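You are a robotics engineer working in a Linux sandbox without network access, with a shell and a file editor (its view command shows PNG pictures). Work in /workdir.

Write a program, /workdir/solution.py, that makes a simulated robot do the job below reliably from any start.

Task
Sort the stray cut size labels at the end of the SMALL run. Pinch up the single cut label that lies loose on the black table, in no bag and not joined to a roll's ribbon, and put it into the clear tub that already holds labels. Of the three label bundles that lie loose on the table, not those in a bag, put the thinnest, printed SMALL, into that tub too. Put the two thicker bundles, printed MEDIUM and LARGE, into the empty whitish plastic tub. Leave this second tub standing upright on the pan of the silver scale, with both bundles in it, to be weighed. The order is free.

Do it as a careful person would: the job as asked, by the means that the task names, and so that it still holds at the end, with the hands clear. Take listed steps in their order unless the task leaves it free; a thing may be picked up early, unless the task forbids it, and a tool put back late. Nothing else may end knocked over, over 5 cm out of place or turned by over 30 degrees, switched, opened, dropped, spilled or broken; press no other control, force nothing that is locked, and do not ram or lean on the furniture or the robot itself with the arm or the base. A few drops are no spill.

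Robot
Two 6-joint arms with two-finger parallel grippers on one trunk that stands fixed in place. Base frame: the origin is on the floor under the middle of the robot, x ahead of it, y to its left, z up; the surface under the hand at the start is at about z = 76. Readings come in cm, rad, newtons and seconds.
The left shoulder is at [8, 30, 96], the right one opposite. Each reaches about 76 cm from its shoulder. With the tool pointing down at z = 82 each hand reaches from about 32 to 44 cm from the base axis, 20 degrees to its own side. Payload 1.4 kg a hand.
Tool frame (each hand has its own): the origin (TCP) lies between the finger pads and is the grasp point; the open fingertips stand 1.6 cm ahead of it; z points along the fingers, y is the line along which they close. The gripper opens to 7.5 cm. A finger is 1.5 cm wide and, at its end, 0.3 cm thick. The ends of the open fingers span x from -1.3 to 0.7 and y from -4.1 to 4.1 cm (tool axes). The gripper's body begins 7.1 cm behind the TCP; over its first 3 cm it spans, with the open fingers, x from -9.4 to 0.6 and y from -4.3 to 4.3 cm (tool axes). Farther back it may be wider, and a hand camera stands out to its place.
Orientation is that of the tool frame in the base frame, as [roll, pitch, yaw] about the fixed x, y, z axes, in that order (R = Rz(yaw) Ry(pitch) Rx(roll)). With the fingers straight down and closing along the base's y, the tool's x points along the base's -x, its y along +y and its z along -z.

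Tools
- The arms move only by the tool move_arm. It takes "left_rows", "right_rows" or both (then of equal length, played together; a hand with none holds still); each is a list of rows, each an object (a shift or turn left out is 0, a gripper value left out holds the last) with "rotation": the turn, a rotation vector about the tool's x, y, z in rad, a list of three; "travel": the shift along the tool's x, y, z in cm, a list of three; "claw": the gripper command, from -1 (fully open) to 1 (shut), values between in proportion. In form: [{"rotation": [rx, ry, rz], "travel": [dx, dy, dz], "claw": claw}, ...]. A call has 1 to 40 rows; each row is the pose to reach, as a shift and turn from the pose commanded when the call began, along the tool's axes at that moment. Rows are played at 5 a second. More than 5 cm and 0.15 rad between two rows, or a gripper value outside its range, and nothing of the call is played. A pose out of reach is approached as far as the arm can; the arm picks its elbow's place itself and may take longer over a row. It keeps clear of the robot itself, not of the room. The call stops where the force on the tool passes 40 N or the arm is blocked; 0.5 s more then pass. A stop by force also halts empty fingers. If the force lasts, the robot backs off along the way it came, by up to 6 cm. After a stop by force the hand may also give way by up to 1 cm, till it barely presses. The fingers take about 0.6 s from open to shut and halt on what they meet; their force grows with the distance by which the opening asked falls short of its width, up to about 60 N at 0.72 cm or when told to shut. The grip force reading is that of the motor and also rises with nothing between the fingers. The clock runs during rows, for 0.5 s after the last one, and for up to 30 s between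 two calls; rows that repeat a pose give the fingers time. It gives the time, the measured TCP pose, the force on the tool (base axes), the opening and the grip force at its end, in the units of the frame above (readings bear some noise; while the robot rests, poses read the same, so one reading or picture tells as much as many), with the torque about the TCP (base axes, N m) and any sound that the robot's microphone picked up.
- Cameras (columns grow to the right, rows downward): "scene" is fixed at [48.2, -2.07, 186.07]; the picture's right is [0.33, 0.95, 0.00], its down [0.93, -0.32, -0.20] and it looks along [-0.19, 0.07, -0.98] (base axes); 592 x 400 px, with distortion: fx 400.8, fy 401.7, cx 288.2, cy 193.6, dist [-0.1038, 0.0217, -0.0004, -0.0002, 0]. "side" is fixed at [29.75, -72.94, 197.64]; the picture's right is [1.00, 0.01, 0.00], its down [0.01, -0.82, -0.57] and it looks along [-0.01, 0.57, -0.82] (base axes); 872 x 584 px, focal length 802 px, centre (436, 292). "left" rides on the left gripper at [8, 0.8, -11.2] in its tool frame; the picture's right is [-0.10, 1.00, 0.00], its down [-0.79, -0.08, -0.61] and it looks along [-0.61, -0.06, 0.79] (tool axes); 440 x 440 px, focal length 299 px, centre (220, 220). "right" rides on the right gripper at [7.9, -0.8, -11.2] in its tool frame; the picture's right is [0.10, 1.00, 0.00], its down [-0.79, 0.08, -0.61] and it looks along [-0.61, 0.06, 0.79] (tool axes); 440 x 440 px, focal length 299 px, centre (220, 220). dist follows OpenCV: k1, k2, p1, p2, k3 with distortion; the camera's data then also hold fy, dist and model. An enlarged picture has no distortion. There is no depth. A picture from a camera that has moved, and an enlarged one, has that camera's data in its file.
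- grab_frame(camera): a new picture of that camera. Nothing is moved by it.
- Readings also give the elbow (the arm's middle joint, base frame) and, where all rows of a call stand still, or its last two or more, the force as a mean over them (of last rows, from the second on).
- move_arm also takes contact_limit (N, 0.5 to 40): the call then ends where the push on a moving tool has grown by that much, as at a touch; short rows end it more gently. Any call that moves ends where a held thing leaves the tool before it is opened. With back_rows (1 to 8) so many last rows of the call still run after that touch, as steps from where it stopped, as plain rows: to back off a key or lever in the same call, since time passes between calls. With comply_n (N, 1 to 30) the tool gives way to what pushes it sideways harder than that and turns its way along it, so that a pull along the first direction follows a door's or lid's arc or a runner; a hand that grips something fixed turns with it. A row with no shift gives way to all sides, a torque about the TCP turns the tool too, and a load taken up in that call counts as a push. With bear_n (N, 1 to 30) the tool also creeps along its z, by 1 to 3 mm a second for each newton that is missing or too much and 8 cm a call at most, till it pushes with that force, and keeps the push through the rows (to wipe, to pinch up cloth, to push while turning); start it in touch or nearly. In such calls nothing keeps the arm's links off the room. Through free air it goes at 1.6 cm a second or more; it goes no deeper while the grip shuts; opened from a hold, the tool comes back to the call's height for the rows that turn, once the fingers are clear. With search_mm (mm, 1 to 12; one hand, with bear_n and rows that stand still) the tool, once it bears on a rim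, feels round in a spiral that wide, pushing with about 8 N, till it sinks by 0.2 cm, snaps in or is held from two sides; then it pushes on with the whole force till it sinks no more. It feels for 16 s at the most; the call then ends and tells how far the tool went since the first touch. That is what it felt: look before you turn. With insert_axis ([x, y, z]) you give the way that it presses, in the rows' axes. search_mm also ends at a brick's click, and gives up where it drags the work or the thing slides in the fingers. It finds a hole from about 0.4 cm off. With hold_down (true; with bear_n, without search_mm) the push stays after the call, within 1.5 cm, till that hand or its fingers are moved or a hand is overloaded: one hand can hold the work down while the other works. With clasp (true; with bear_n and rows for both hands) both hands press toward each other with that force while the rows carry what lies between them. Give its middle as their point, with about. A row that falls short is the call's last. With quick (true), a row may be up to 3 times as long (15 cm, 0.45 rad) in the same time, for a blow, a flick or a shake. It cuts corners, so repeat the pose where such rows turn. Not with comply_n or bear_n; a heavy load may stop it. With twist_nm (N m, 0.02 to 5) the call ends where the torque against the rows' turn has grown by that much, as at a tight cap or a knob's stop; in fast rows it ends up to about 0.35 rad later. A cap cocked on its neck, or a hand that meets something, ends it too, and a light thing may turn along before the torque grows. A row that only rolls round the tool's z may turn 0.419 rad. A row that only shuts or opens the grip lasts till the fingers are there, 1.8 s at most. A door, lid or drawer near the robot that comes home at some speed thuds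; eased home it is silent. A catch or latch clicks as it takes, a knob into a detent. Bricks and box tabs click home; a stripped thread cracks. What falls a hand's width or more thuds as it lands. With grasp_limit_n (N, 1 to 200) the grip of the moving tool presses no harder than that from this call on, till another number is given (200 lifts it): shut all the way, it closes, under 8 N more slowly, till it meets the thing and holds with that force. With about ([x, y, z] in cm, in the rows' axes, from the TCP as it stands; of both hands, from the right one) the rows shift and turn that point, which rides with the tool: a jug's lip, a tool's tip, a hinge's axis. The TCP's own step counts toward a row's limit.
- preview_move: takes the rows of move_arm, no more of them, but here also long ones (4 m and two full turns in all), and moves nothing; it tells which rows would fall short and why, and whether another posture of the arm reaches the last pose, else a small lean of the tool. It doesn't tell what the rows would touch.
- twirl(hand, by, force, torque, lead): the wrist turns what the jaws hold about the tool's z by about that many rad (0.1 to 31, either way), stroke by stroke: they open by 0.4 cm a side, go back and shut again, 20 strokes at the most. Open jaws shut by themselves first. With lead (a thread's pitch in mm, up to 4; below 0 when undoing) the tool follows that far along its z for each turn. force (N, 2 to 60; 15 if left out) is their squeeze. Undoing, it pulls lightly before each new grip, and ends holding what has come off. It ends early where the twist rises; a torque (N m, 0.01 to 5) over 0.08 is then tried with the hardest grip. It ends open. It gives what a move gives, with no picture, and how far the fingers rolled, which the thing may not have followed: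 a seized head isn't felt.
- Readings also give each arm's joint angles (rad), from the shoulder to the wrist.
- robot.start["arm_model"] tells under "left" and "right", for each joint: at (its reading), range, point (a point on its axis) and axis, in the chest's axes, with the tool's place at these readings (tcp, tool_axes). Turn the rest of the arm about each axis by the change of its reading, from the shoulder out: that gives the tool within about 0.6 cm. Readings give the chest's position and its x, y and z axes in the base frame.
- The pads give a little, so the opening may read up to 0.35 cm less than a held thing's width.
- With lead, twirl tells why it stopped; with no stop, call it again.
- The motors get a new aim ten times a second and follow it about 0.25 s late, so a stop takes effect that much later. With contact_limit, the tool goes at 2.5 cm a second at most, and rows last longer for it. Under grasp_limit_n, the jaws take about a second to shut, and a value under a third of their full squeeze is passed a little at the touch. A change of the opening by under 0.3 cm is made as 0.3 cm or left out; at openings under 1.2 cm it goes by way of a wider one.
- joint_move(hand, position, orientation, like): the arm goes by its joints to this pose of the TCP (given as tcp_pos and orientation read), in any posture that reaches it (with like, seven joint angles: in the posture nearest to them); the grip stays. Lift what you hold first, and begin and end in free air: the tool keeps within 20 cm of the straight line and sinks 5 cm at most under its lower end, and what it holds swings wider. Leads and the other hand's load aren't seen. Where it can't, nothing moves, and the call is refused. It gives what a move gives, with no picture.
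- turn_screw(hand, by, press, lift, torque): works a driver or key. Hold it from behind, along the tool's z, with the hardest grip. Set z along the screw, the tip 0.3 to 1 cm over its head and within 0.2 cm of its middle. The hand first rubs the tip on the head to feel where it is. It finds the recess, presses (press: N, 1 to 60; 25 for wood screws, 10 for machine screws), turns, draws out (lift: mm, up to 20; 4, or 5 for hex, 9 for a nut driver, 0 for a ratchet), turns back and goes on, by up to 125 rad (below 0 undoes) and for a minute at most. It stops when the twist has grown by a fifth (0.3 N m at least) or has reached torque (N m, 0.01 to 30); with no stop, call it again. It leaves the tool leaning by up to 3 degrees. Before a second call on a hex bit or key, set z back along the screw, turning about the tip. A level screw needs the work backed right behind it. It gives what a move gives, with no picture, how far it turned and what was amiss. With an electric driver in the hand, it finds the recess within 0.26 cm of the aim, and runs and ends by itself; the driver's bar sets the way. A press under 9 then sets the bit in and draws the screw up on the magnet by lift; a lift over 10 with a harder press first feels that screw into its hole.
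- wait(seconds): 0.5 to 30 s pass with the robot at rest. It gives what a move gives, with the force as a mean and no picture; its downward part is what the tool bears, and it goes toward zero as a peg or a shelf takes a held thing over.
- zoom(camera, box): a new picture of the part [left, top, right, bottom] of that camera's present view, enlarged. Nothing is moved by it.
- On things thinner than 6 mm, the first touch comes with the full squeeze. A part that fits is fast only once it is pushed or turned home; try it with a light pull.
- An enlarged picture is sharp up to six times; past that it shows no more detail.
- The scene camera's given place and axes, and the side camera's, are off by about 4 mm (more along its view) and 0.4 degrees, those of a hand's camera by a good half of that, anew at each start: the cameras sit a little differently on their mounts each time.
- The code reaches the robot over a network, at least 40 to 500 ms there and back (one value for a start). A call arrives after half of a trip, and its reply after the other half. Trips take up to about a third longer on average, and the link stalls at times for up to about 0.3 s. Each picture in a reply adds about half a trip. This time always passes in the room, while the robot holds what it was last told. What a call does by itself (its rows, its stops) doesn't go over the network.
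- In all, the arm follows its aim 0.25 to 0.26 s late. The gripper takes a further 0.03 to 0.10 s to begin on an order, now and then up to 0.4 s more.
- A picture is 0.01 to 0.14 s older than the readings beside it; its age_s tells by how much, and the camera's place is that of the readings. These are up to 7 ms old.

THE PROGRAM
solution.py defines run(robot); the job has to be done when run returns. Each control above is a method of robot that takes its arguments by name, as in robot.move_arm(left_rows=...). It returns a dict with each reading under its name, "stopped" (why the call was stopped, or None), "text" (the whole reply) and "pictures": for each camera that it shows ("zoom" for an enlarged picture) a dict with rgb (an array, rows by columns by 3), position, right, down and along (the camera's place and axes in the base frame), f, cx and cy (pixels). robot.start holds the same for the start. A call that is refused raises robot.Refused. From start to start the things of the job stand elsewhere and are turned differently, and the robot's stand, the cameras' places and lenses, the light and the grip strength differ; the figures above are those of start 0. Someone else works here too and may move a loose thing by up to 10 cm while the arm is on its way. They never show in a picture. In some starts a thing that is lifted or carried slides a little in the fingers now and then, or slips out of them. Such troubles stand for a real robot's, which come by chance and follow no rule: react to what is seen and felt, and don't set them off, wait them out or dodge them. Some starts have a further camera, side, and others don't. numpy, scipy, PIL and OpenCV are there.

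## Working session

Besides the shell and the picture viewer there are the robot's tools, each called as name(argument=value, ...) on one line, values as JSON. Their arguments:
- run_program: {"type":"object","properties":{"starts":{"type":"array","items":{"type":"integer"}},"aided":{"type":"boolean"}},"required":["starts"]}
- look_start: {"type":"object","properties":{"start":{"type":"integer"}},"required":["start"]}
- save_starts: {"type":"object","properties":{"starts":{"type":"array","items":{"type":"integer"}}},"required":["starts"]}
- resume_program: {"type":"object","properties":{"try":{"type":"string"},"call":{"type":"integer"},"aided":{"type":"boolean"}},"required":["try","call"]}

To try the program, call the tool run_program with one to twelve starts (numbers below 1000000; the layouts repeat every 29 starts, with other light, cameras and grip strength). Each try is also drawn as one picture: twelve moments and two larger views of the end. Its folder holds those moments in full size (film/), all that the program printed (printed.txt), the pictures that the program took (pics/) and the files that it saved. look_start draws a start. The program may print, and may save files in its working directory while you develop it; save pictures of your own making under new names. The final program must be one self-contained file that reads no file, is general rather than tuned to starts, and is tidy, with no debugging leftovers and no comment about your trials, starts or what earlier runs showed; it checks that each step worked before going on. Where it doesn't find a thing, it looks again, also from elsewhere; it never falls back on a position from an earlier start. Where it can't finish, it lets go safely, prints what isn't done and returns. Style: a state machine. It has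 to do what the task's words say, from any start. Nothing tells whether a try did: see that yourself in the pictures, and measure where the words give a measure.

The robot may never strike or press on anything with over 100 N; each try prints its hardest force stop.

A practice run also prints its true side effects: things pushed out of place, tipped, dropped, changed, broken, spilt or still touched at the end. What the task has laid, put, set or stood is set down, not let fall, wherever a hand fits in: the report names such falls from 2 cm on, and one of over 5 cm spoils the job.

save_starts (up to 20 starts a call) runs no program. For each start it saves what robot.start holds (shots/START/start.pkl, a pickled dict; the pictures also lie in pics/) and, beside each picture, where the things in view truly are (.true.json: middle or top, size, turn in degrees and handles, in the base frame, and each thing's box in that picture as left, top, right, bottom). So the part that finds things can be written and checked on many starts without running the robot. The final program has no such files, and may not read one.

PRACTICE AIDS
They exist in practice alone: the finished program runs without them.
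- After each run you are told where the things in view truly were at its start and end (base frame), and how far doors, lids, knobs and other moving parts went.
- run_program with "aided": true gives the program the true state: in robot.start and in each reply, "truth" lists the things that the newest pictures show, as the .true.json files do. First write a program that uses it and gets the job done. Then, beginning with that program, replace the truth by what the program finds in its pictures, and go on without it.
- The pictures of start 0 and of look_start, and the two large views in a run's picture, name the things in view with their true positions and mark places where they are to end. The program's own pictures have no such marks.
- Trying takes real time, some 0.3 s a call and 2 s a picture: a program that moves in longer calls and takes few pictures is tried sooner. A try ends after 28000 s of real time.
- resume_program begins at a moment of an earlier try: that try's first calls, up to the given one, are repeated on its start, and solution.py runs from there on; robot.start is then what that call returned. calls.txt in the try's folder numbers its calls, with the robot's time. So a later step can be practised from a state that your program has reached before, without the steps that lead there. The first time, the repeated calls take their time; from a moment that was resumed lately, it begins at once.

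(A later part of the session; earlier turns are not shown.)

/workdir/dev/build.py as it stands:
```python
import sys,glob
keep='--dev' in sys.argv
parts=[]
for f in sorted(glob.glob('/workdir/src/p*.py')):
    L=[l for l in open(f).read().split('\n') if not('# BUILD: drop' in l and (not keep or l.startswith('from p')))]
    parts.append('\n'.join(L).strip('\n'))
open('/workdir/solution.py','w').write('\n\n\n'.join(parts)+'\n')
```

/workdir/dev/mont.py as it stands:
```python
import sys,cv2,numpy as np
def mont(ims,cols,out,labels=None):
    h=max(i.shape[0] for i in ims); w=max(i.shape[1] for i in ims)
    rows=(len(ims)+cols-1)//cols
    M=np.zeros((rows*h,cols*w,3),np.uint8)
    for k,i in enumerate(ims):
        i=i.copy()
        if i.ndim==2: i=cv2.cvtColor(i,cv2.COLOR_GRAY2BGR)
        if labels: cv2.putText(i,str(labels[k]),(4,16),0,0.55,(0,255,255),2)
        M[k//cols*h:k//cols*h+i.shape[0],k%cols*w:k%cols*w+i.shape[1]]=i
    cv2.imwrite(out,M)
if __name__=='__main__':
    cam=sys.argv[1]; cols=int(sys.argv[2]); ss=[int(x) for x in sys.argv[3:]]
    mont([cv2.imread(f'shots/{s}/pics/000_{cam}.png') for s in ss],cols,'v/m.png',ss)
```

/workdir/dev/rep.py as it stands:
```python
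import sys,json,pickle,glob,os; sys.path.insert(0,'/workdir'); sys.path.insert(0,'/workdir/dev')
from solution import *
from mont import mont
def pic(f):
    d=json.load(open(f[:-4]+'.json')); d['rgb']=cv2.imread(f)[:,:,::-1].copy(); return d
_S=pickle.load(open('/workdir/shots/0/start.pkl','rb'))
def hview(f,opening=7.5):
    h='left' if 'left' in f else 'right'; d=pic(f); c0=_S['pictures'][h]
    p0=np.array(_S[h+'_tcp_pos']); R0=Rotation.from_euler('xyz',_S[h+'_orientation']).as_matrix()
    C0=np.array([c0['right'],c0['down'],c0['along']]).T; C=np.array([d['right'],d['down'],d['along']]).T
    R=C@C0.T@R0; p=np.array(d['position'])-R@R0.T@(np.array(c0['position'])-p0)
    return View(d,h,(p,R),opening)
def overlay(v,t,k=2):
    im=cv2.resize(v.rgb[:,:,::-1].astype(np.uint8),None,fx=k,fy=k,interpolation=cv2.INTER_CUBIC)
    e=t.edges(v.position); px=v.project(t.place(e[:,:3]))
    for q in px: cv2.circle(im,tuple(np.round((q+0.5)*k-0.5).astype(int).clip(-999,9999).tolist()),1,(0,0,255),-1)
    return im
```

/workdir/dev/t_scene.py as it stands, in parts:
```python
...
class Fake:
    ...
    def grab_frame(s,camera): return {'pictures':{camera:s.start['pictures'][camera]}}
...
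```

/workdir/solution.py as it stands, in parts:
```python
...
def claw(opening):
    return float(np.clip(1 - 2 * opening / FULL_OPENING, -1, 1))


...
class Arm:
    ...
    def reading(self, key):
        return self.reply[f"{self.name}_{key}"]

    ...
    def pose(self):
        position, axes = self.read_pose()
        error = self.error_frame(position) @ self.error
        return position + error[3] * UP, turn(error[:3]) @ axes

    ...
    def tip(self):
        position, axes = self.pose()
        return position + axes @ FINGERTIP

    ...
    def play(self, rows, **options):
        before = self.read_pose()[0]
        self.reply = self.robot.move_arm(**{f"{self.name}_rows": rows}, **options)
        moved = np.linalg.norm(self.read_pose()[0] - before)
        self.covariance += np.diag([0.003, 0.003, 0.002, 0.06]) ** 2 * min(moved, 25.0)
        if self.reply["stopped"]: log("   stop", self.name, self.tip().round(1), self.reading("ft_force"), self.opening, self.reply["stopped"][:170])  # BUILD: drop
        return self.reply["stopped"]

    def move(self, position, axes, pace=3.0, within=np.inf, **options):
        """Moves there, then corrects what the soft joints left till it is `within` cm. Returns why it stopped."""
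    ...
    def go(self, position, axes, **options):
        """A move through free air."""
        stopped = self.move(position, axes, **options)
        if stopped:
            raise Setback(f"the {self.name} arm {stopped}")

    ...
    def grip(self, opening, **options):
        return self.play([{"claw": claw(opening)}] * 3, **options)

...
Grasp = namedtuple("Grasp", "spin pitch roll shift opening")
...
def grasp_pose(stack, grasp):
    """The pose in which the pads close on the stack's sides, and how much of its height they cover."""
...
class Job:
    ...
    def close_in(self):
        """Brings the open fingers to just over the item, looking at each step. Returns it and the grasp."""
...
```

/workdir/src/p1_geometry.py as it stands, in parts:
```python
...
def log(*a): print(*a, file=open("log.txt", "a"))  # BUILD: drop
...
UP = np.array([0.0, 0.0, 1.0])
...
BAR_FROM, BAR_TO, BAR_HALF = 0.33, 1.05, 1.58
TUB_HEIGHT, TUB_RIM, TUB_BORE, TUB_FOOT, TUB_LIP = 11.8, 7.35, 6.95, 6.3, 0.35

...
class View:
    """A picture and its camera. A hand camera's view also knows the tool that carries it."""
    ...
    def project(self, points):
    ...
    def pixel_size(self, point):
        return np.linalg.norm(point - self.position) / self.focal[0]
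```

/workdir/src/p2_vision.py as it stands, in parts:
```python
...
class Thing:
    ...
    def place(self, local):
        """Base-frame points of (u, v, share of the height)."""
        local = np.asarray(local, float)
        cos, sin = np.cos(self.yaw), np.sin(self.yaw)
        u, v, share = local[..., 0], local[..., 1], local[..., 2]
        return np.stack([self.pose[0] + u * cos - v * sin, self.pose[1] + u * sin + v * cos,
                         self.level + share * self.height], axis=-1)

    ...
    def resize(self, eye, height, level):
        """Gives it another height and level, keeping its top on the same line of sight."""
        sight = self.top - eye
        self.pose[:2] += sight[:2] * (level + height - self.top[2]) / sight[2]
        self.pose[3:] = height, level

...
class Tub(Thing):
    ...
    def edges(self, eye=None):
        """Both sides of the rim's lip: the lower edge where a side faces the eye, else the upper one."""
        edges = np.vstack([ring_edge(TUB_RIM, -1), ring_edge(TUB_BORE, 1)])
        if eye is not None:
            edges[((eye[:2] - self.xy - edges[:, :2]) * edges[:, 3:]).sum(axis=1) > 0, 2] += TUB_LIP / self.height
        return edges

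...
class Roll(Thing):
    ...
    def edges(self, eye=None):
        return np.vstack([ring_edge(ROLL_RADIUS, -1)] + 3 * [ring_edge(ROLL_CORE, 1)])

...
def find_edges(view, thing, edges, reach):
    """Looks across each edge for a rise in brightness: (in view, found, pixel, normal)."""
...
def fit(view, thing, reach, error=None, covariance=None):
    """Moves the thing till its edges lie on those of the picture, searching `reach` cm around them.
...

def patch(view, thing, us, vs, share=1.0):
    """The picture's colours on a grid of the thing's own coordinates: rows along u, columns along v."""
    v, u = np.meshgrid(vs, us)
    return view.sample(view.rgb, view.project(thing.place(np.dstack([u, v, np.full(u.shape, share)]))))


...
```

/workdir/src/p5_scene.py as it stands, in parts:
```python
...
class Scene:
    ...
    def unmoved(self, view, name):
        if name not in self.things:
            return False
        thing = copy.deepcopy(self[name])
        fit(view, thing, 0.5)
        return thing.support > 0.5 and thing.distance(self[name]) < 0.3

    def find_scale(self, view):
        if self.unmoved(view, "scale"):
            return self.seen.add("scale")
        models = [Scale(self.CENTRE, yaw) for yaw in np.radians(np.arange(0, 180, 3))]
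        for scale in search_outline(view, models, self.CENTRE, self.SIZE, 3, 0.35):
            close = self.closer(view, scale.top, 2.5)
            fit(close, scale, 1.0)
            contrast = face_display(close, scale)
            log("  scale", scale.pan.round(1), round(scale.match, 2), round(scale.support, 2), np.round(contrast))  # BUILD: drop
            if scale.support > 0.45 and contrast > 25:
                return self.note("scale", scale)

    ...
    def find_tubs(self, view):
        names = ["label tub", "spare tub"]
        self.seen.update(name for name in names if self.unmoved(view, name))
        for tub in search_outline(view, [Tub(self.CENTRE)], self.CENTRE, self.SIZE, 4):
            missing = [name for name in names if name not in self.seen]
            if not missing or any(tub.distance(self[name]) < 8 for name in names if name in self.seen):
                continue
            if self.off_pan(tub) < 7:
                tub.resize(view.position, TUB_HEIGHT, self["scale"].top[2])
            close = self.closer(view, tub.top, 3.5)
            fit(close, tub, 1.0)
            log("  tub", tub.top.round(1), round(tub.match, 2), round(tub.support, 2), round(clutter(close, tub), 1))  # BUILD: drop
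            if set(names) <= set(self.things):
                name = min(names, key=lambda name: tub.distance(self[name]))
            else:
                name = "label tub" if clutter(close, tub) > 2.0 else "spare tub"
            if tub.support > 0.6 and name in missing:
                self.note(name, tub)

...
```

```bash
cd /workdir && ls runs | head -40; ls runs/015_start7 runs/015_start7/pics; cat runs/015_start7/calls.txt | tail -14 | cut -c1-200; for d in runs/00[1-8]*; do echo == $d; head -c 700 $d/printed.txt; done | cut -c1-220 | head -120
```

```text
003_start4
004_start4
005_start0
005_start19
005_start2
005_start23
006_start0
007_start0
008_start0
008_start1
008_start2
008_start3
008_start4
008_start5
009_start6
009_start7
009_start8
009_start9
010_start4
011_start0
011_start1
011_start2
011_start3
011_start5
011_start6
012_start3
013_start3
014_start27
014_start3
014_start5
014_start6
015_start6
015_start7
015_start8
015_start9
runs/015_start7:
calls.txt
film
film.png
log.txt
pics
printed.txt
solution.py

runs/015_start7/pics:
000_left.json
000_left.png
000_right.json
000_right.png
000_scene.json
000_scene.png
000_side.json
000_side.png
006_scene.json
006_scene.png
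007_zoom.json
007_zoom.png
008_zoom.json
008_zoom.png
009_zoom.json
009_zoom.png
010_zoom.json
010_zoom.png
011_zoom.json
011_zoom.png
012_zoom.json
012_zoom.png
013_zoom.json
013_zoom.png
014_zoom.json
014_zoom.png
015_zoom.json
015_zoom.png
016_side.json
016_side.png
017_zoom.json
017_zoom.png
018_zoom.json
018_zoom.png
019_zoom.json
019_zoom.png
020_zoom.json
020_zoom.png
023_left.json
023_left.png
025_left.json
025_left.png
028_left.json
028_left.png
030_left.json
030_left.png
034_right.json
034_right.png
037_right.json
037_right.png
041_right.json
041_right.png
043_right.json
043_right.png
045_right.json
045_right.png
050_right.json
050_right.png
054_right.json
054_right.png
33 39.1 s move_arm
34 40.4 s move_arm
35 40.5 s grab_frame
36 42.7 s move_arm
37 42.8 s grab_frame
38 44.0 s move_arm
39 44.0 s grab_frame
40 45.0 s move_arm
41 48.4 s move_arm
42 51.1 s move_arm
43 51.2 s grab_frame
44 52.6 s move_arm
45 55.1 s move_arm
46 55.2 s grab_frame
== runs/003_start4
/workdir/runs/003_start4 ['.link', 'solution.py', 'printed.txt', 'pics'] True
['stopped', 'text', 'clock', 'left_tcp_pos', 'left_orientation', 'left_ft_force', 'left_torque', 'left_opening', 'left_grip_force', 'left_joint angles', 'left_elbow', 'right_tcp_pos', 'right_orientation', 'right_ft_force
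['Refused', '__class__', '__delattr__', '__dict__', '__dir__', '__doc__', '__eq__', '__firstlineno__', '__format__', '__ge__', '__getattr__', '__getattribute__', '__getstate__', '__gt__', '__hash__', '__init__', '__init_
back (array([0.17082644, 0.18092521, 1.50276709, 0.95810777, 1.65279399,
       0.14854314]), np.float64(0.5777822285257922))
prof (array([ 0.32414431,  0.07563225,  1.70482321,  0.87744801,  1.72530522,
       -1.28616511]), np.float64(0.6584419900579439))
t6.2 p[ 44.61  24.04 101.89] z[ 0.48  -0.002 -0.877] y[0.877 0.005 0.48 ] F[-2.3, 1.9, -1.5] op7.49 g0.0 None []
bottom (array([ 0.26193317,  0.49414671,  2.80111815, -2.24503105,  1.79830566,
       -0.12870179]), np.float64(-0.7091410485250422))
it found no way there; nothing moved
== runs/005_start0
== runs/005_start19
== runs/005_start2
== runs/005_start23
== runs/006_start0
tub 0.41733506321907043 True 0.8125 [ 47.13112508 -23.8872241 ]
tub t3.5 p[ 42.15 -25.09  96.4 ] z[ 0.44   0.064 -0.896] y[-0.132  0.991  0.006] F[-2.5, -1.3, 0.3] op7.51 g0.1 None [] tip [ 43.08 -25.03  94.46] err [-2.9  2.3  0. ] -0.6
lab 0.8701317310333252 True 0.9886363636363636 [ 2.697e+01 -2.456e+01  5.590e+00  3.000e-02  7.600e+01]
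lab t6.8 p[ 27.86 -25.33  90.01] z[ 0.033  0.043 -0.999] y[-0.779  0.627  0.002] F[4.6, 0.5, 0.1] op7.51 g0.1 None [] tip [ 28.06 -25.12  88.  ] err [-2.9  2.2  0. ] -0.41
lab 0.8637560606002808 True 1.0 [ 2.700e+01 -2.452e+01  5.590e+00  3.000e-02  7.600e+01]
lab t9.0 p[ 26.82 -24.61  82.42] z[ 0.034  0.064 -0.997] y[-0.777  0.63   0.014] F[1.0, -0.2, 1.4]== runs/007_start0
==  3.8 10 90 0.87 True [ 2.698e+01 -2.453e+01  5.590e+00  3.000e-02  7.600e+01]
bear F [-3.3, 0.3, 14.0] T [-0.2, -0.17, 0.06] op 3.78 tip [ 27.08 -24.46  75.61] y [-0.771  0.637 -0.001] None
shut F [-2.1, 0.6, 11.9] T [-0.04, 0.0, 0.02] op 0.0 tip [ 27.07 -24.56  75.6 ] y [-0.771  0.637 -0.003] None
([27.5, -25.0, 76.0], 76.2, 1.0, [[26.4, -22.0, 76.0], [24.3, -24.7, 76.0], [28.6, -28.1, 76.2], [30.8, -25.4, 76.0]])
([27.5, -25.1, 76.1], 76.2, 1.0, [[26.4, -22.0, 76.2], [24.3, -24.8, 76.2], [28.5, -28.1, 76.2], [30.7, -25.4, 76.2]])
==  3.8 20 90 0.86 True [ 2.691e+01 -2.466e+01  5.580e+00  3.000e-02  7.600e+01]
bear F [-3.2, -1.0, 20.2] T [-0.09, 0.04, 0.1] op 3.76 tip [ 26.84 -24.62  75.== runs/008_start0
==  4.4 10 0 0.87 True [ 27.37 -24.49   5.59] [-2.9  2.2 -0. ]
bear F [-2.1, -2.2, 12.3] op 4.39 tip [ 26.98 -23.96  75.54] None
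([27.5, -25.0, 76.0], 76.1, 1.0, [[26.4, -21.9, 76.0], [24.2, -24.6, 76.0], [28.6, -28.1, 76.1], [30.8, -25.3, 76.0]])
shut F [0.5, -2.7, 12.3] op 0.29 tip [ 26.96 -24.04  75.51] None
([27.9, -25.3, 76.9], 78.5, 0.61, [[26.2, -23.8, 77.3], [26.4, -24.0, 77.1], [27.6, -27.4, 77.5], [30.0, -25.1, 77.7]])
up F [-0.6, 0.0, -2.6] op 0.2 tip [ 26.36 -24.12  78.13] None
([27.4, -25.3, 79.4], 81.0, 0.56, [[25.7, -23.9, 79.7], [25.8, -24.1, 79.6], [27.0, -27.3, 79.9], [29.5, -25.2, 80.2]])
up F [-0.2, 0.7, -1.5] op 0.2 tip [ 26.26 -24.34  82.11] None
([27.2, -25.4, 83.4], 8== runs/008_start1
==  6.5 10 90 0.86 True [ 32.56 -25.09   5.63] [-0.5  0.3 -0. ]
bear F [-3.3, -0.9, 11.4] op 6.5 tip [ 32.85 -24.71  75.92] None
([32.5, -25.0, 76.0], 76.1, 1.0, [[31.4, -21.9, 76.0], [29.2, -24.6, 76.0], [33.6, -28.1, 76.1], [35.8, -25.3, 76.0]])
shut F [-1.5, -0.2, 1.4] op 2.55 tip [ 32.75 -24.69  76.04] stopped in row 1 (right hand): the force on the tool passed its limit at 40 N (the readings are from after the stop); the commanded pose is now the measured one
([33.7, -23.1, 81.5], 83.3, 0.66, [[31.5, -24.6, 80.2], [32.7, -25.0, 83.3], [34.7, -20.3, 82.2], [36.1, -22.6, 80.2]])
up F [0.1, -0.7, -2.3] op 2.55 tip [ 32.57 -24.72  79.51] None
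([81.1, -200.7, 5.8], 8.3, 0.66, [[79.5, -202.1,== runs/008_start2
==  2.4 15 0 0.86 True [ 32.36 -25.03   5.61] [-0.1 -1.2 -0. ]
bear F [-2.2, -1.1, 15.6] op 2.4 tip [ 32.02 -24.65  75.85] None
([32.5, -25.0, 76.0], 76.1, 1.0, [[31.4, -21.9, 76.0], [29.2, -24.6, 76.0], [33.6, -28.1, 76.1], [35.8, -25.3, 76.0]])
shut F [-0.3, -1.7, 16.3] op 0.55 tip [ 31.92 -24.69  75.85] None
([32.5, -25.0, 76.0], 76.1, 1.0, [[31.4, -21.9, 76.0], [29.2, -24.6, 76.0], [33.6, -28.1, 76.1], [35.8, -25.3, 76.0]])
up F [0.8, -0.2, 0.2] op 0.0 tip [ 31.41 -24.61  76.97] stopped in row 7 (right hand): the held thing left the tool; the commanded pose is now the measured one
([32.5, -25.0, 76.0], 76.1, 1.0, [[31.3, -21.9, 76.0], [29.2, -24.6, 76.0], [33.6, -28.1, 76.1], [35.8, -25.== runs/008_start3
==  4.4 20 0 0.86 True [ 27.48 -19.6    5.62] [-1.1  2.3 -0. ]
bear F [-2.2, -1.4, 21.3] op 4.4 tip [ 27.04 -19.16  75.59] None
([27.5, -20.0, 76.0], 76.1, 1.0, [[26.4, -16.9, 76.0], [24.2, -19.6, 76.0], [28.6, -23.1, 76.1], [30.8, -20.3, 76.0]])
shut F [1.1, -0.2, 1.5] op 0.14 tip [ 26.95 -19.34  75.75] stopped in row 1 (right hand): the force on the tool passed its limit at 40 N (the readings are from after the stop); the commanded pose is now the measured one
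([27.7, -20.2, 77.3], 78.9, 0.45, [[25.4, -18.6, 77.2], [25.4, -18.6, 77.2], [29.6, -22.1, 76.2], [30.2, -20.9, 76.6]])
up F [1.9, 1.0, -2.7] op 0.14 tip [ 26.57 -19.5   79.25] None
([27.2, -20.4, 80.7], 82.3, 0.45, [[24.9, -18.7, 80== runs/008_start4
==  4.4 28 90 0.86 True [ 32.2  -24.76   5.61] [ 1.1  2.2 -0. ]
bear F [-4.4, 0.8, 26.8] op 4.37 tip [ 32.23 -24.87  75.6 ] None
([32.5, -25.0, 76.0], 76.0, 1.0, [[31.4, -21.9, 76.0], [29.2, -24.6, 76.0], [33.6, -28.1, 76.0], [35.8, -25.3, 76.0]])
shut F [-3.8, 1.2, 29.7] op 0.18 tip [ 32.62 -25.14  75.55] None
([33.0, -25.3, 76.1], 77.1, 0.71, [[33.7, -23.6, 76.0], [30.8, -25.2, 76.0], [33.5, -27.7, 76.0], [35.2, -24.7, 76.0]])
up F [4.7, 2.3, -2.0] op 0.16 tip [ 32.18 -24.82  76.09] None
([32.3, -25.0, 76.2], 77.4, 0.76, [[33.2, -23.4, 76.3], [30.2, -24.5, 76.0], [32.5, -27.4, 76.0], [34.6, -24.7, 76.0]])
up F [-0.3, 0.0, -2.5] op 0.16 tip [ 31.48 -24.95  79.83] None
([31.8, -25.0, 79.5], == runs/008_start5
==  4.4 5 0 0.85 True [ 32.31 -20.57   5.6 ] [-2.6  0.6 -0.1]
bear F [-0.8, -2.1, 8.3] op 4.41 tip [ 32.01 -19.99  76.19] None
([32.5, -20.0, 76.0], 76.1, 1.0, [[31.4, -16.9, 76.0], [29.2, -19.6, 76.0], [33.6, -23.1, 76.1], [35.8, -20.3, 76.0]])
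shut F [1.0, -3.3, 8.6] op 0.0 tip [ 31.19 -20.69  76.19] None
([32.6, -19.7, 76.2], 76.6, 1.0, [[31.3, -16.8, 76.6], [29.3, -19.4, 76.0], [33.7, -22.8, 76.3], [35.8, -20.0, 76.5]])
up F [-0.6, -0.5, -1.7] op 0.0 tip [ 31.67 -20.53  78.89] None
([32.6, -19.7, 76.1], 76.4, 1.0, [[31.5, -16.7, 76.1], [29.4, -19.3, 76.2], [33.8, -22.8, 76.1], [35.9, -20.0, 76.1]])
up F [0.0, -0.8, -1.9] op 0.0 tip [ 31.62 -20.58  82.87] None
([32.6, -19.7, 76.1], 76.4, 
```

```bash
cd /workdir && for s in 6 7 8 9; do ls runs/015_start$s/pics/*right.png | tail -2; done; python3 - <<'E'
import sys,glob,cv2
sys.path.insert(0,'dev')
from mont import mont
ims=[];L=[]
for k in (-2,-1):
  for s in (6,7,8,9):
    f=sorted(glob.glob(f'runs/015_start{s}/pics/*right.png'))[k]
    im=cv2.imread(f)[110:330,110:330]
    ims.append(cv2.resize(im,None,fx=1.8,fy=1.8,interpolation=cv2.INTER_CUBIC));L.append(s)
mont(ims,4,'v/m.png',L)
E
```

```text
runs/015_start6/pics/033_right.png
runs/015_start6/pics/036_right.png
runs/015_start7/pics/050_right.png
runs/015_start7/pics/054_right.png
runs/015_start8/pics/031_right.png
runs/015_start8/pics/035_right.png
runs/015_start9/pics/031_right.png
runs/015_start9/pics/035_right.png
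```

View /workdir/v/m.png

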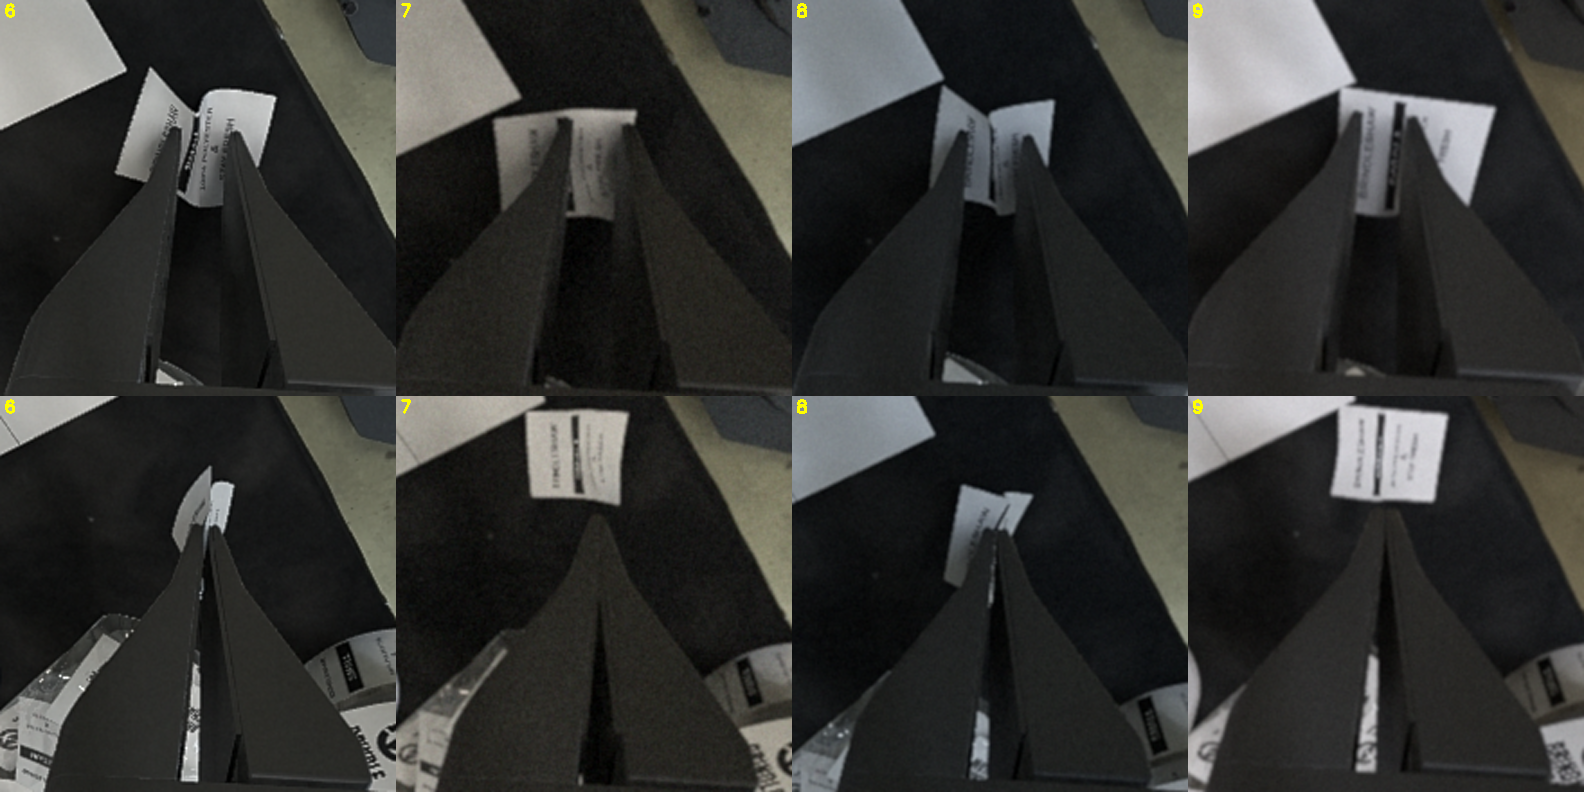

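```bash
cd /workdir && grep -v "^     T" runs/015_start7/log.txt | head -30 | cut -c1-200; cat runs/015_start7/printed.txt; python3 - <<'E'
import json
for t in json.load(open('shots/7/pics/000_scene.true.json')): print(t if 'single' in t['name'] else t['name'])
E
```

```text
survey None 0.0 0
  scale [57.9 21.7 77.8] 0.89 0.82 238.0
  tub [ 46.6 -24.2  87.8] 0.73 0.57 6.4
  tub [41.2 16.6 87.8] 0.71 0.57 0.4
  tub [66.1 -3.1 87.8] 0.38 0.18 2.8
  tub [ 35.6 -38.5  87.8] 0.37 0.29 10.0
  stack SMALL [27.9  8.6] m 0.93 0.93 s 0.93 SMALL [0.8  0.29 0.33] red 0.33 dark 1.00
  stack MEDIUM [27.8 15.9] m 0.92 0.93 s 1.00 MEDIUM [0.51 0.77 0.33] red 0.32 dark 1.00
  stack LARGE [26.9 26.5] m 0.90 0.89 s 0.66 LARGE [0.45 0.24 0.85] red 0.31 dark 1.00
  stack label [ 26.9 -25.1] m 0.83 0.83 s 1.00 SMALL [0.84 0.26 0.32] red 0.03 dark 0.92
choose None 9.3 2
search label 9.3 2
  tub [42.4 16.7 87.8] 0.75 0.58 0.4
  tub [ 47.7 -24.3  87.8] 0.72 0.53 5.7
  tub [42.1 49.9 87.8] 0.38 0.23 1.2
  tub [40.3  2.6 87.8] 0.36 0.25 11.9
  tub [42.4 17.1 87.8] 0.3 0.53 0.3
  tub [45.9 24.4 87.8] 0.26 0.14 1.5
  tub [29.9 49.  87.8] 0.21 0.14 1.1
  tub [26.9 15.  87.8] 0.19 0.11 5.7
  tub [41.2 17.  87.8] 0.64 0.54 0.5
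  tub [39.5  2.9 87.8] 0.3 0.39 7.5
  tub [49.6 -4.8 87.8] 0.23 0.41 4.4
  tub [30.9  6.3 87.8] 0.21 0.23 2.0
  tub [42.3 16.8 87.8] 0.45 0.62 0.8
  tub [52.3 26.8 89.6] 0.24 0.16 0.9
  tub [51.4  9.8 87.8] 0.18 0.2 0.6
  tub [39.4 25.  87.8] 0.14 0.11 0.0
  tub [63.3  6.2 87.8] 0.33 0.32 1.3
  tub [ 62.  -13.6  87.8] 0.31 0.29 1.2Traceback (most recent call last):
  File "<stdin>", line 2, in <module>
TypeError: string indices must be integers, not 'str'
```

```bash
cd /workdir && cat > /tmp/a.py <<'E'
import sys; sys.path.insert(0,'dev')
from rep import *
ims=[]
for f,xy in (('008',(46.6,-24.2)),('009',(41.2,16.6))):
    v=View(pic(f'runs/015_start7/pics/{f}_zoom.png')); t=Tub(xy); fit(v,t,1.0); print(t.xy,t.support,v.pixel_size(t.top),v.grey.shape)
    e=t.edges(v.position); pixel=v.pixel_size(t.top); tol=max(1,0.08/pixel)
    vis,found,px,n=find_edges(v,t,e,2.5*tol); d=((px-v.project(t.place(e[:,:3])))*n).sum(1)
    print(found.mean(),tol,np.round(d[found][::4],1))
    im=cv2.resize(v.rgb[:,:,::-1].astype(np.uint8),None,fx=1.4,fy=1.4)
    for q,fo,dd in zip(v.project(t.place(e[:,:3])),found,d): cv2.circle(im,tuple(np.round((q+0.5)*1.4-0.5).astype(int).tolist()),1,(0,255,0) if fo and abs(dd)<1.5*tol else (0,255,255) if fo else (0,0,255),-1)
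    ims.append(im)
mont(ims,2,'v/m.png')
E
python3 /tmp/a.py
```

```text
[ 46.58786253 -24.2352181 ] 0.5789473684210527 0.09134171016835858 (399, 592)
1.0 1 [ 2.3  1.8  1.9 -0.5  2.   1.6  1.5  1.   1.1 -2.5  0.1  0.2  0.2  0.5
  1.1  1.   1.2 -2.5  1.1  1.2  1.7  2.1 -0.5  2.   2.   1.5 -2.5  2.3
  2.3  2.2 -1.3 -1.  -0.8 -1.  -1.  -1.2 -1.  -0.8 -0.6 -0.3 -0.4 -0.3
 -0.3 -0.6 -2.  -0.8 -1.  -1.3 -1.6 -1.9 -2.  -2.1 -2.1 -2.1 -2.  -2.
 -1.8]
[41.16143929 16.58552327] 0.5657894736842105 0.09103245423822325 (399, 592)
0.8903508771929824 1 [ 2.5  2.5  2.2  2.   1.7  1.3  1.   0.8  0.5  0.2 -0.  -0.1  0.5  1.
  1.2  1.5  2.   2.   2.   2.  -1.5  2.1  2.4  2.5  2.5  2.5 -2.  -1.3
 -1.2 -1.  -0.7 -0.5 -0.2  0.   0.  -0.1 -0.  -0.1 -0.   0.1 -0.1 -0.1
 -0.3 -0.6 -0.9 -1.2 -1.6 -2.4 -0.  -0.1  0. ]
```

View /workdir/v/m.png

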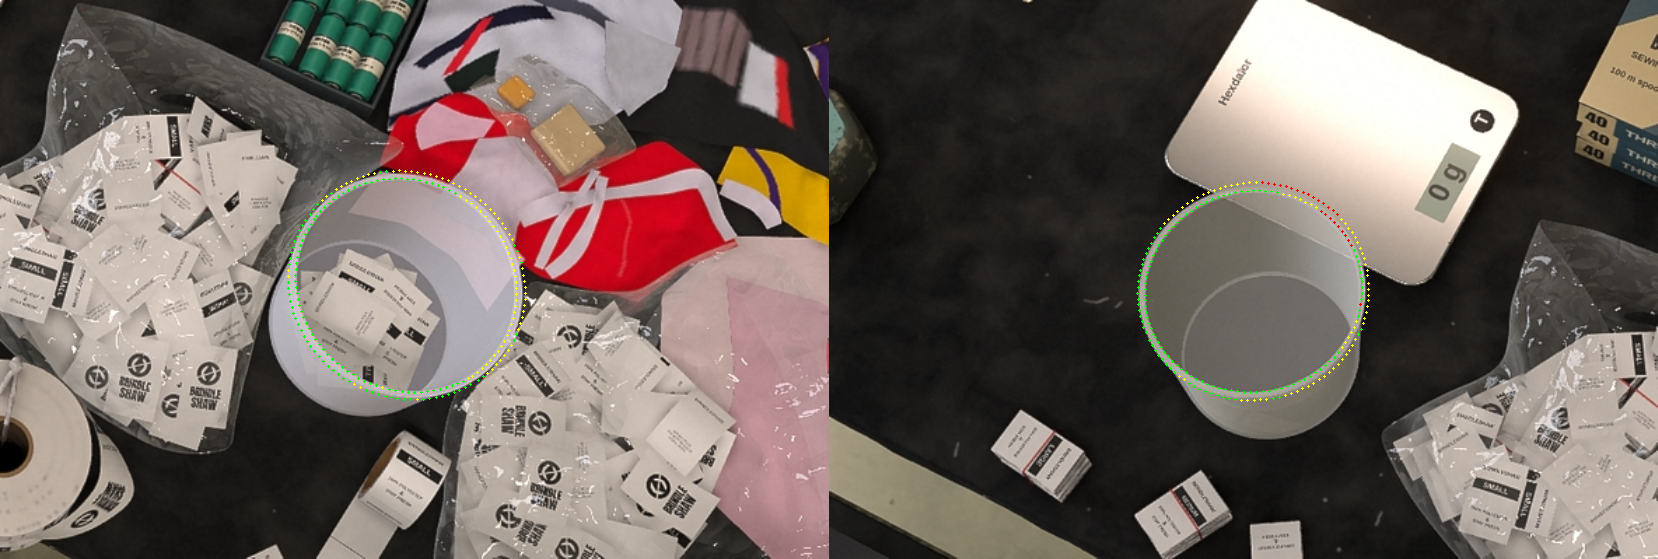

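```bash
cd /workdir && cat > /tmp/a.py <<'E'
import sys; sys.path.insert(0,'dev')
from rep import *
import re
for s in (0,6,7,8,9):
    T=json.load(open(f'shots/{s}/pics/000_scene.true.json'))
    T=T['things'] if isinstance(T,dict) and 'things' in T else T
    print(s,[(t['name'][:14],t['centre'],t.get('size')) for t in T if 'tub' in t['name']])
for run in sorted(glob.glob('runs/01[145]_*')):
    fs=sorted(glob.glob(run+'/pics/*zoom.png'))[1:3]
    L=[l for l in open(run+'/log.txt') if l.startswith('  tub')][:2]
    out=[]
    for f,l in zip(fs,L):
        xy=[float(x) for x in re.findall(r'-?\d+\.\d*',l)[:2]]
        v=View(pic(f)); t=Tub(xy); fit(v,t,1.0); a=t.support
        t=Tub(xy); t.slack[4]=1.5; fit(v,t,1.0)
        out.append(f'{a:.2f}->{t.support:.2f} dz {t.level-76:+.2f}')
    print(run,out)
E
python3 /tmp/a.py
```

```text
0 [('label tub', [47.3, -24.2, 81.9], [14.2, 14.0, 11.8]), ('spare tub', [40.1, 14.6, 81.9], [14.2, 14.0, 11.8])]
6 [('label tub', [52.3, -29.2, 81.9], [14.2, 14.0, 11.8]), ('spare tub', [47.0, 12.0, 81.9], [14.2, 14.0, 11.8])]
7 [('label tub', [47.3, -24.2, 81.9], [14.2, 14.0, 11.8]), ('spare tub', [42.0, 17.0, 81.9], [14.2, 14.0, 11.8])]
8 [('label tub', [52.3, -24.2, 81.9], [14.2, 14.0, 11.8]), ('spare tub', [45.8, 17.9, 81.9], [14.2, 14.0, 11.8])]
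9 [('label tub', [47.3, -24.2, 81.9], [14.2, 14.0, 11.8]), ('spare tub', [41.0, 15.6, 81.9], [14.2, 14.0, 11.8])]
runs/011_start0 ['0.62->1.00 dz -1.30', '0.61->0.94 dz -1.28']
runs/011_start1 ['0.72->1.00 dz -1.19', '0.91->0.94 dz -0.70']
runs/011_start2 ['0.72->0.99 dz -1.20', '0.77->0.96 dz -1.17']
runs/011_start3 ['0.89->1.00 dz -1.19', '0.80->0.99 dz -1.21']
runs/011_start5 ['0.97->0.88 dz -0.40', '0.76->0.82 dz -0.73']
runs/011_start6 ['1.00->1.00 dz -0.56', '0.97->0.96 dz -0.18']
runs/014_start27 ['0.89->0.91 dz -0.42', '0.68->0.67 dz -0.34']
runs/014_start3 ['0.88->1.00 dz -1.19', '0.80->0.99 dz -1.21']
runs/014_start5 ['0.76->0.82 dz -0.73', '0.97->0.88 dz -0.40']
runs/014_start6 ['1.00->1.00 dz -0.56', '0.97->0.96 dz -0.18']
runs/015_start6 ['1.00->1.00 dz -0.56', '0.97->0.96 dz -0.18']
runs/015_start7 ['0.58->0.98 dz -1.56', '0.57->0.97 dz -1.90']
runs/015_start8 ['0.88->1.00 dz -0.73', '0.94->0.97 dz -0.79']
runs/015_start9 ['0.67->0.82 dz -1.02', '0.62->0.98 dz -1.44']
```

```bash
cd /workdir && python3 - <<'E'
import re
p='src/p1_geometry.py'; s=open(p).read()
s=s.replace("11.8, 7.35, 6.95, 6.3, 0.35","11.8, 7.28, 6.89, 6.3, 0.35"); open(p,'w').write(s)
p='src/p2_vision.py'; s=open(p).read()
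s=s.replace('''def patch(view''','''def fit_from_afar(view, thing, reach):
    """A fit that allows for the camera being nearer or farther than it is said to be."""
    level, slack = thing.level, thing.slack[4]
    thing.slack[4] = 1.0
    fit(view, thing, reach)
    thing.slack[4] = slack
    thing.resize(view.position, thing.height, level)


def patch(view''',1); open(p,'w').write(s)
p='src/p5_scene.py'; s=open(p).read()
s=s.replace("fit(view, thing, 0.5)","fit_from_afar(view, thing, 0.5)").replace("fit(close, scale, 1.0)","fit_from_afar(close, scale, 1.0)").replace("fit(close, tub, 1.0)","fit_from_afar(close, tub, 1.0)")
open(p,'w').write(s)
E
cat > dev/x_pinch.py <<'E'

def grasp_choices(stack):
    return [Grasp(spin, 0, 0, 0, OPEN) for spin in (np.pi / 2, -np.pi / 2)]
OPEN, FORCE = 4.4, 22
def lab(r):
    for t in r.get('truth', []):
        if 'single' in t['name']: return f"{t['centre']} top {t['top_z']} open {t['lies_open']}"
class X(Job):
    def pinch_label(self):
        arm = self.arm
        label, grasp = self.close_in()
        position, axes, _ = grasp_pose(label, grasp)
        arm.go(position + 0.5 * UP, axes, pace=1.5, within=0.15)
        arm.play([{}] * 14, bear_n=FORCE)
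        log("X bear", (arm.tip() - label.top).round(2), arm.reading("ft_force"), arm.opening)
        for low in (3.0, 2.0, 1.2):
            steps = np.arange(arm.opening - 0.31, low, -0.31)
            arm.play([{"claw": claw(step)} for step in steps] or [{}])
            log("X part", arm.opening, arm.reading("ft_force"), lab(self.robot.grab_frame(camera='right')))
        arm.grip(0)
        log("X shut", arm.opening, arm.reading("ft_force"), (arm.tip() - label.top).round(2), lab(self.robot.grab_frame(camera='right')))
        position, axes = arm.pose()
        arm.move(position + 10 * UP, axes, pace=1.0)
        log("X lifted", arm.opening, arm.tip().round(1), lab(self.robot.grab_frame(camera='right')))
        return None
    def finish(self): return None
def run(robot):
    X(robot).run()
E
python3 dev/build.py --dev && cat dev/x_pinch.py >> solution.py
```

```text
(no output)
```

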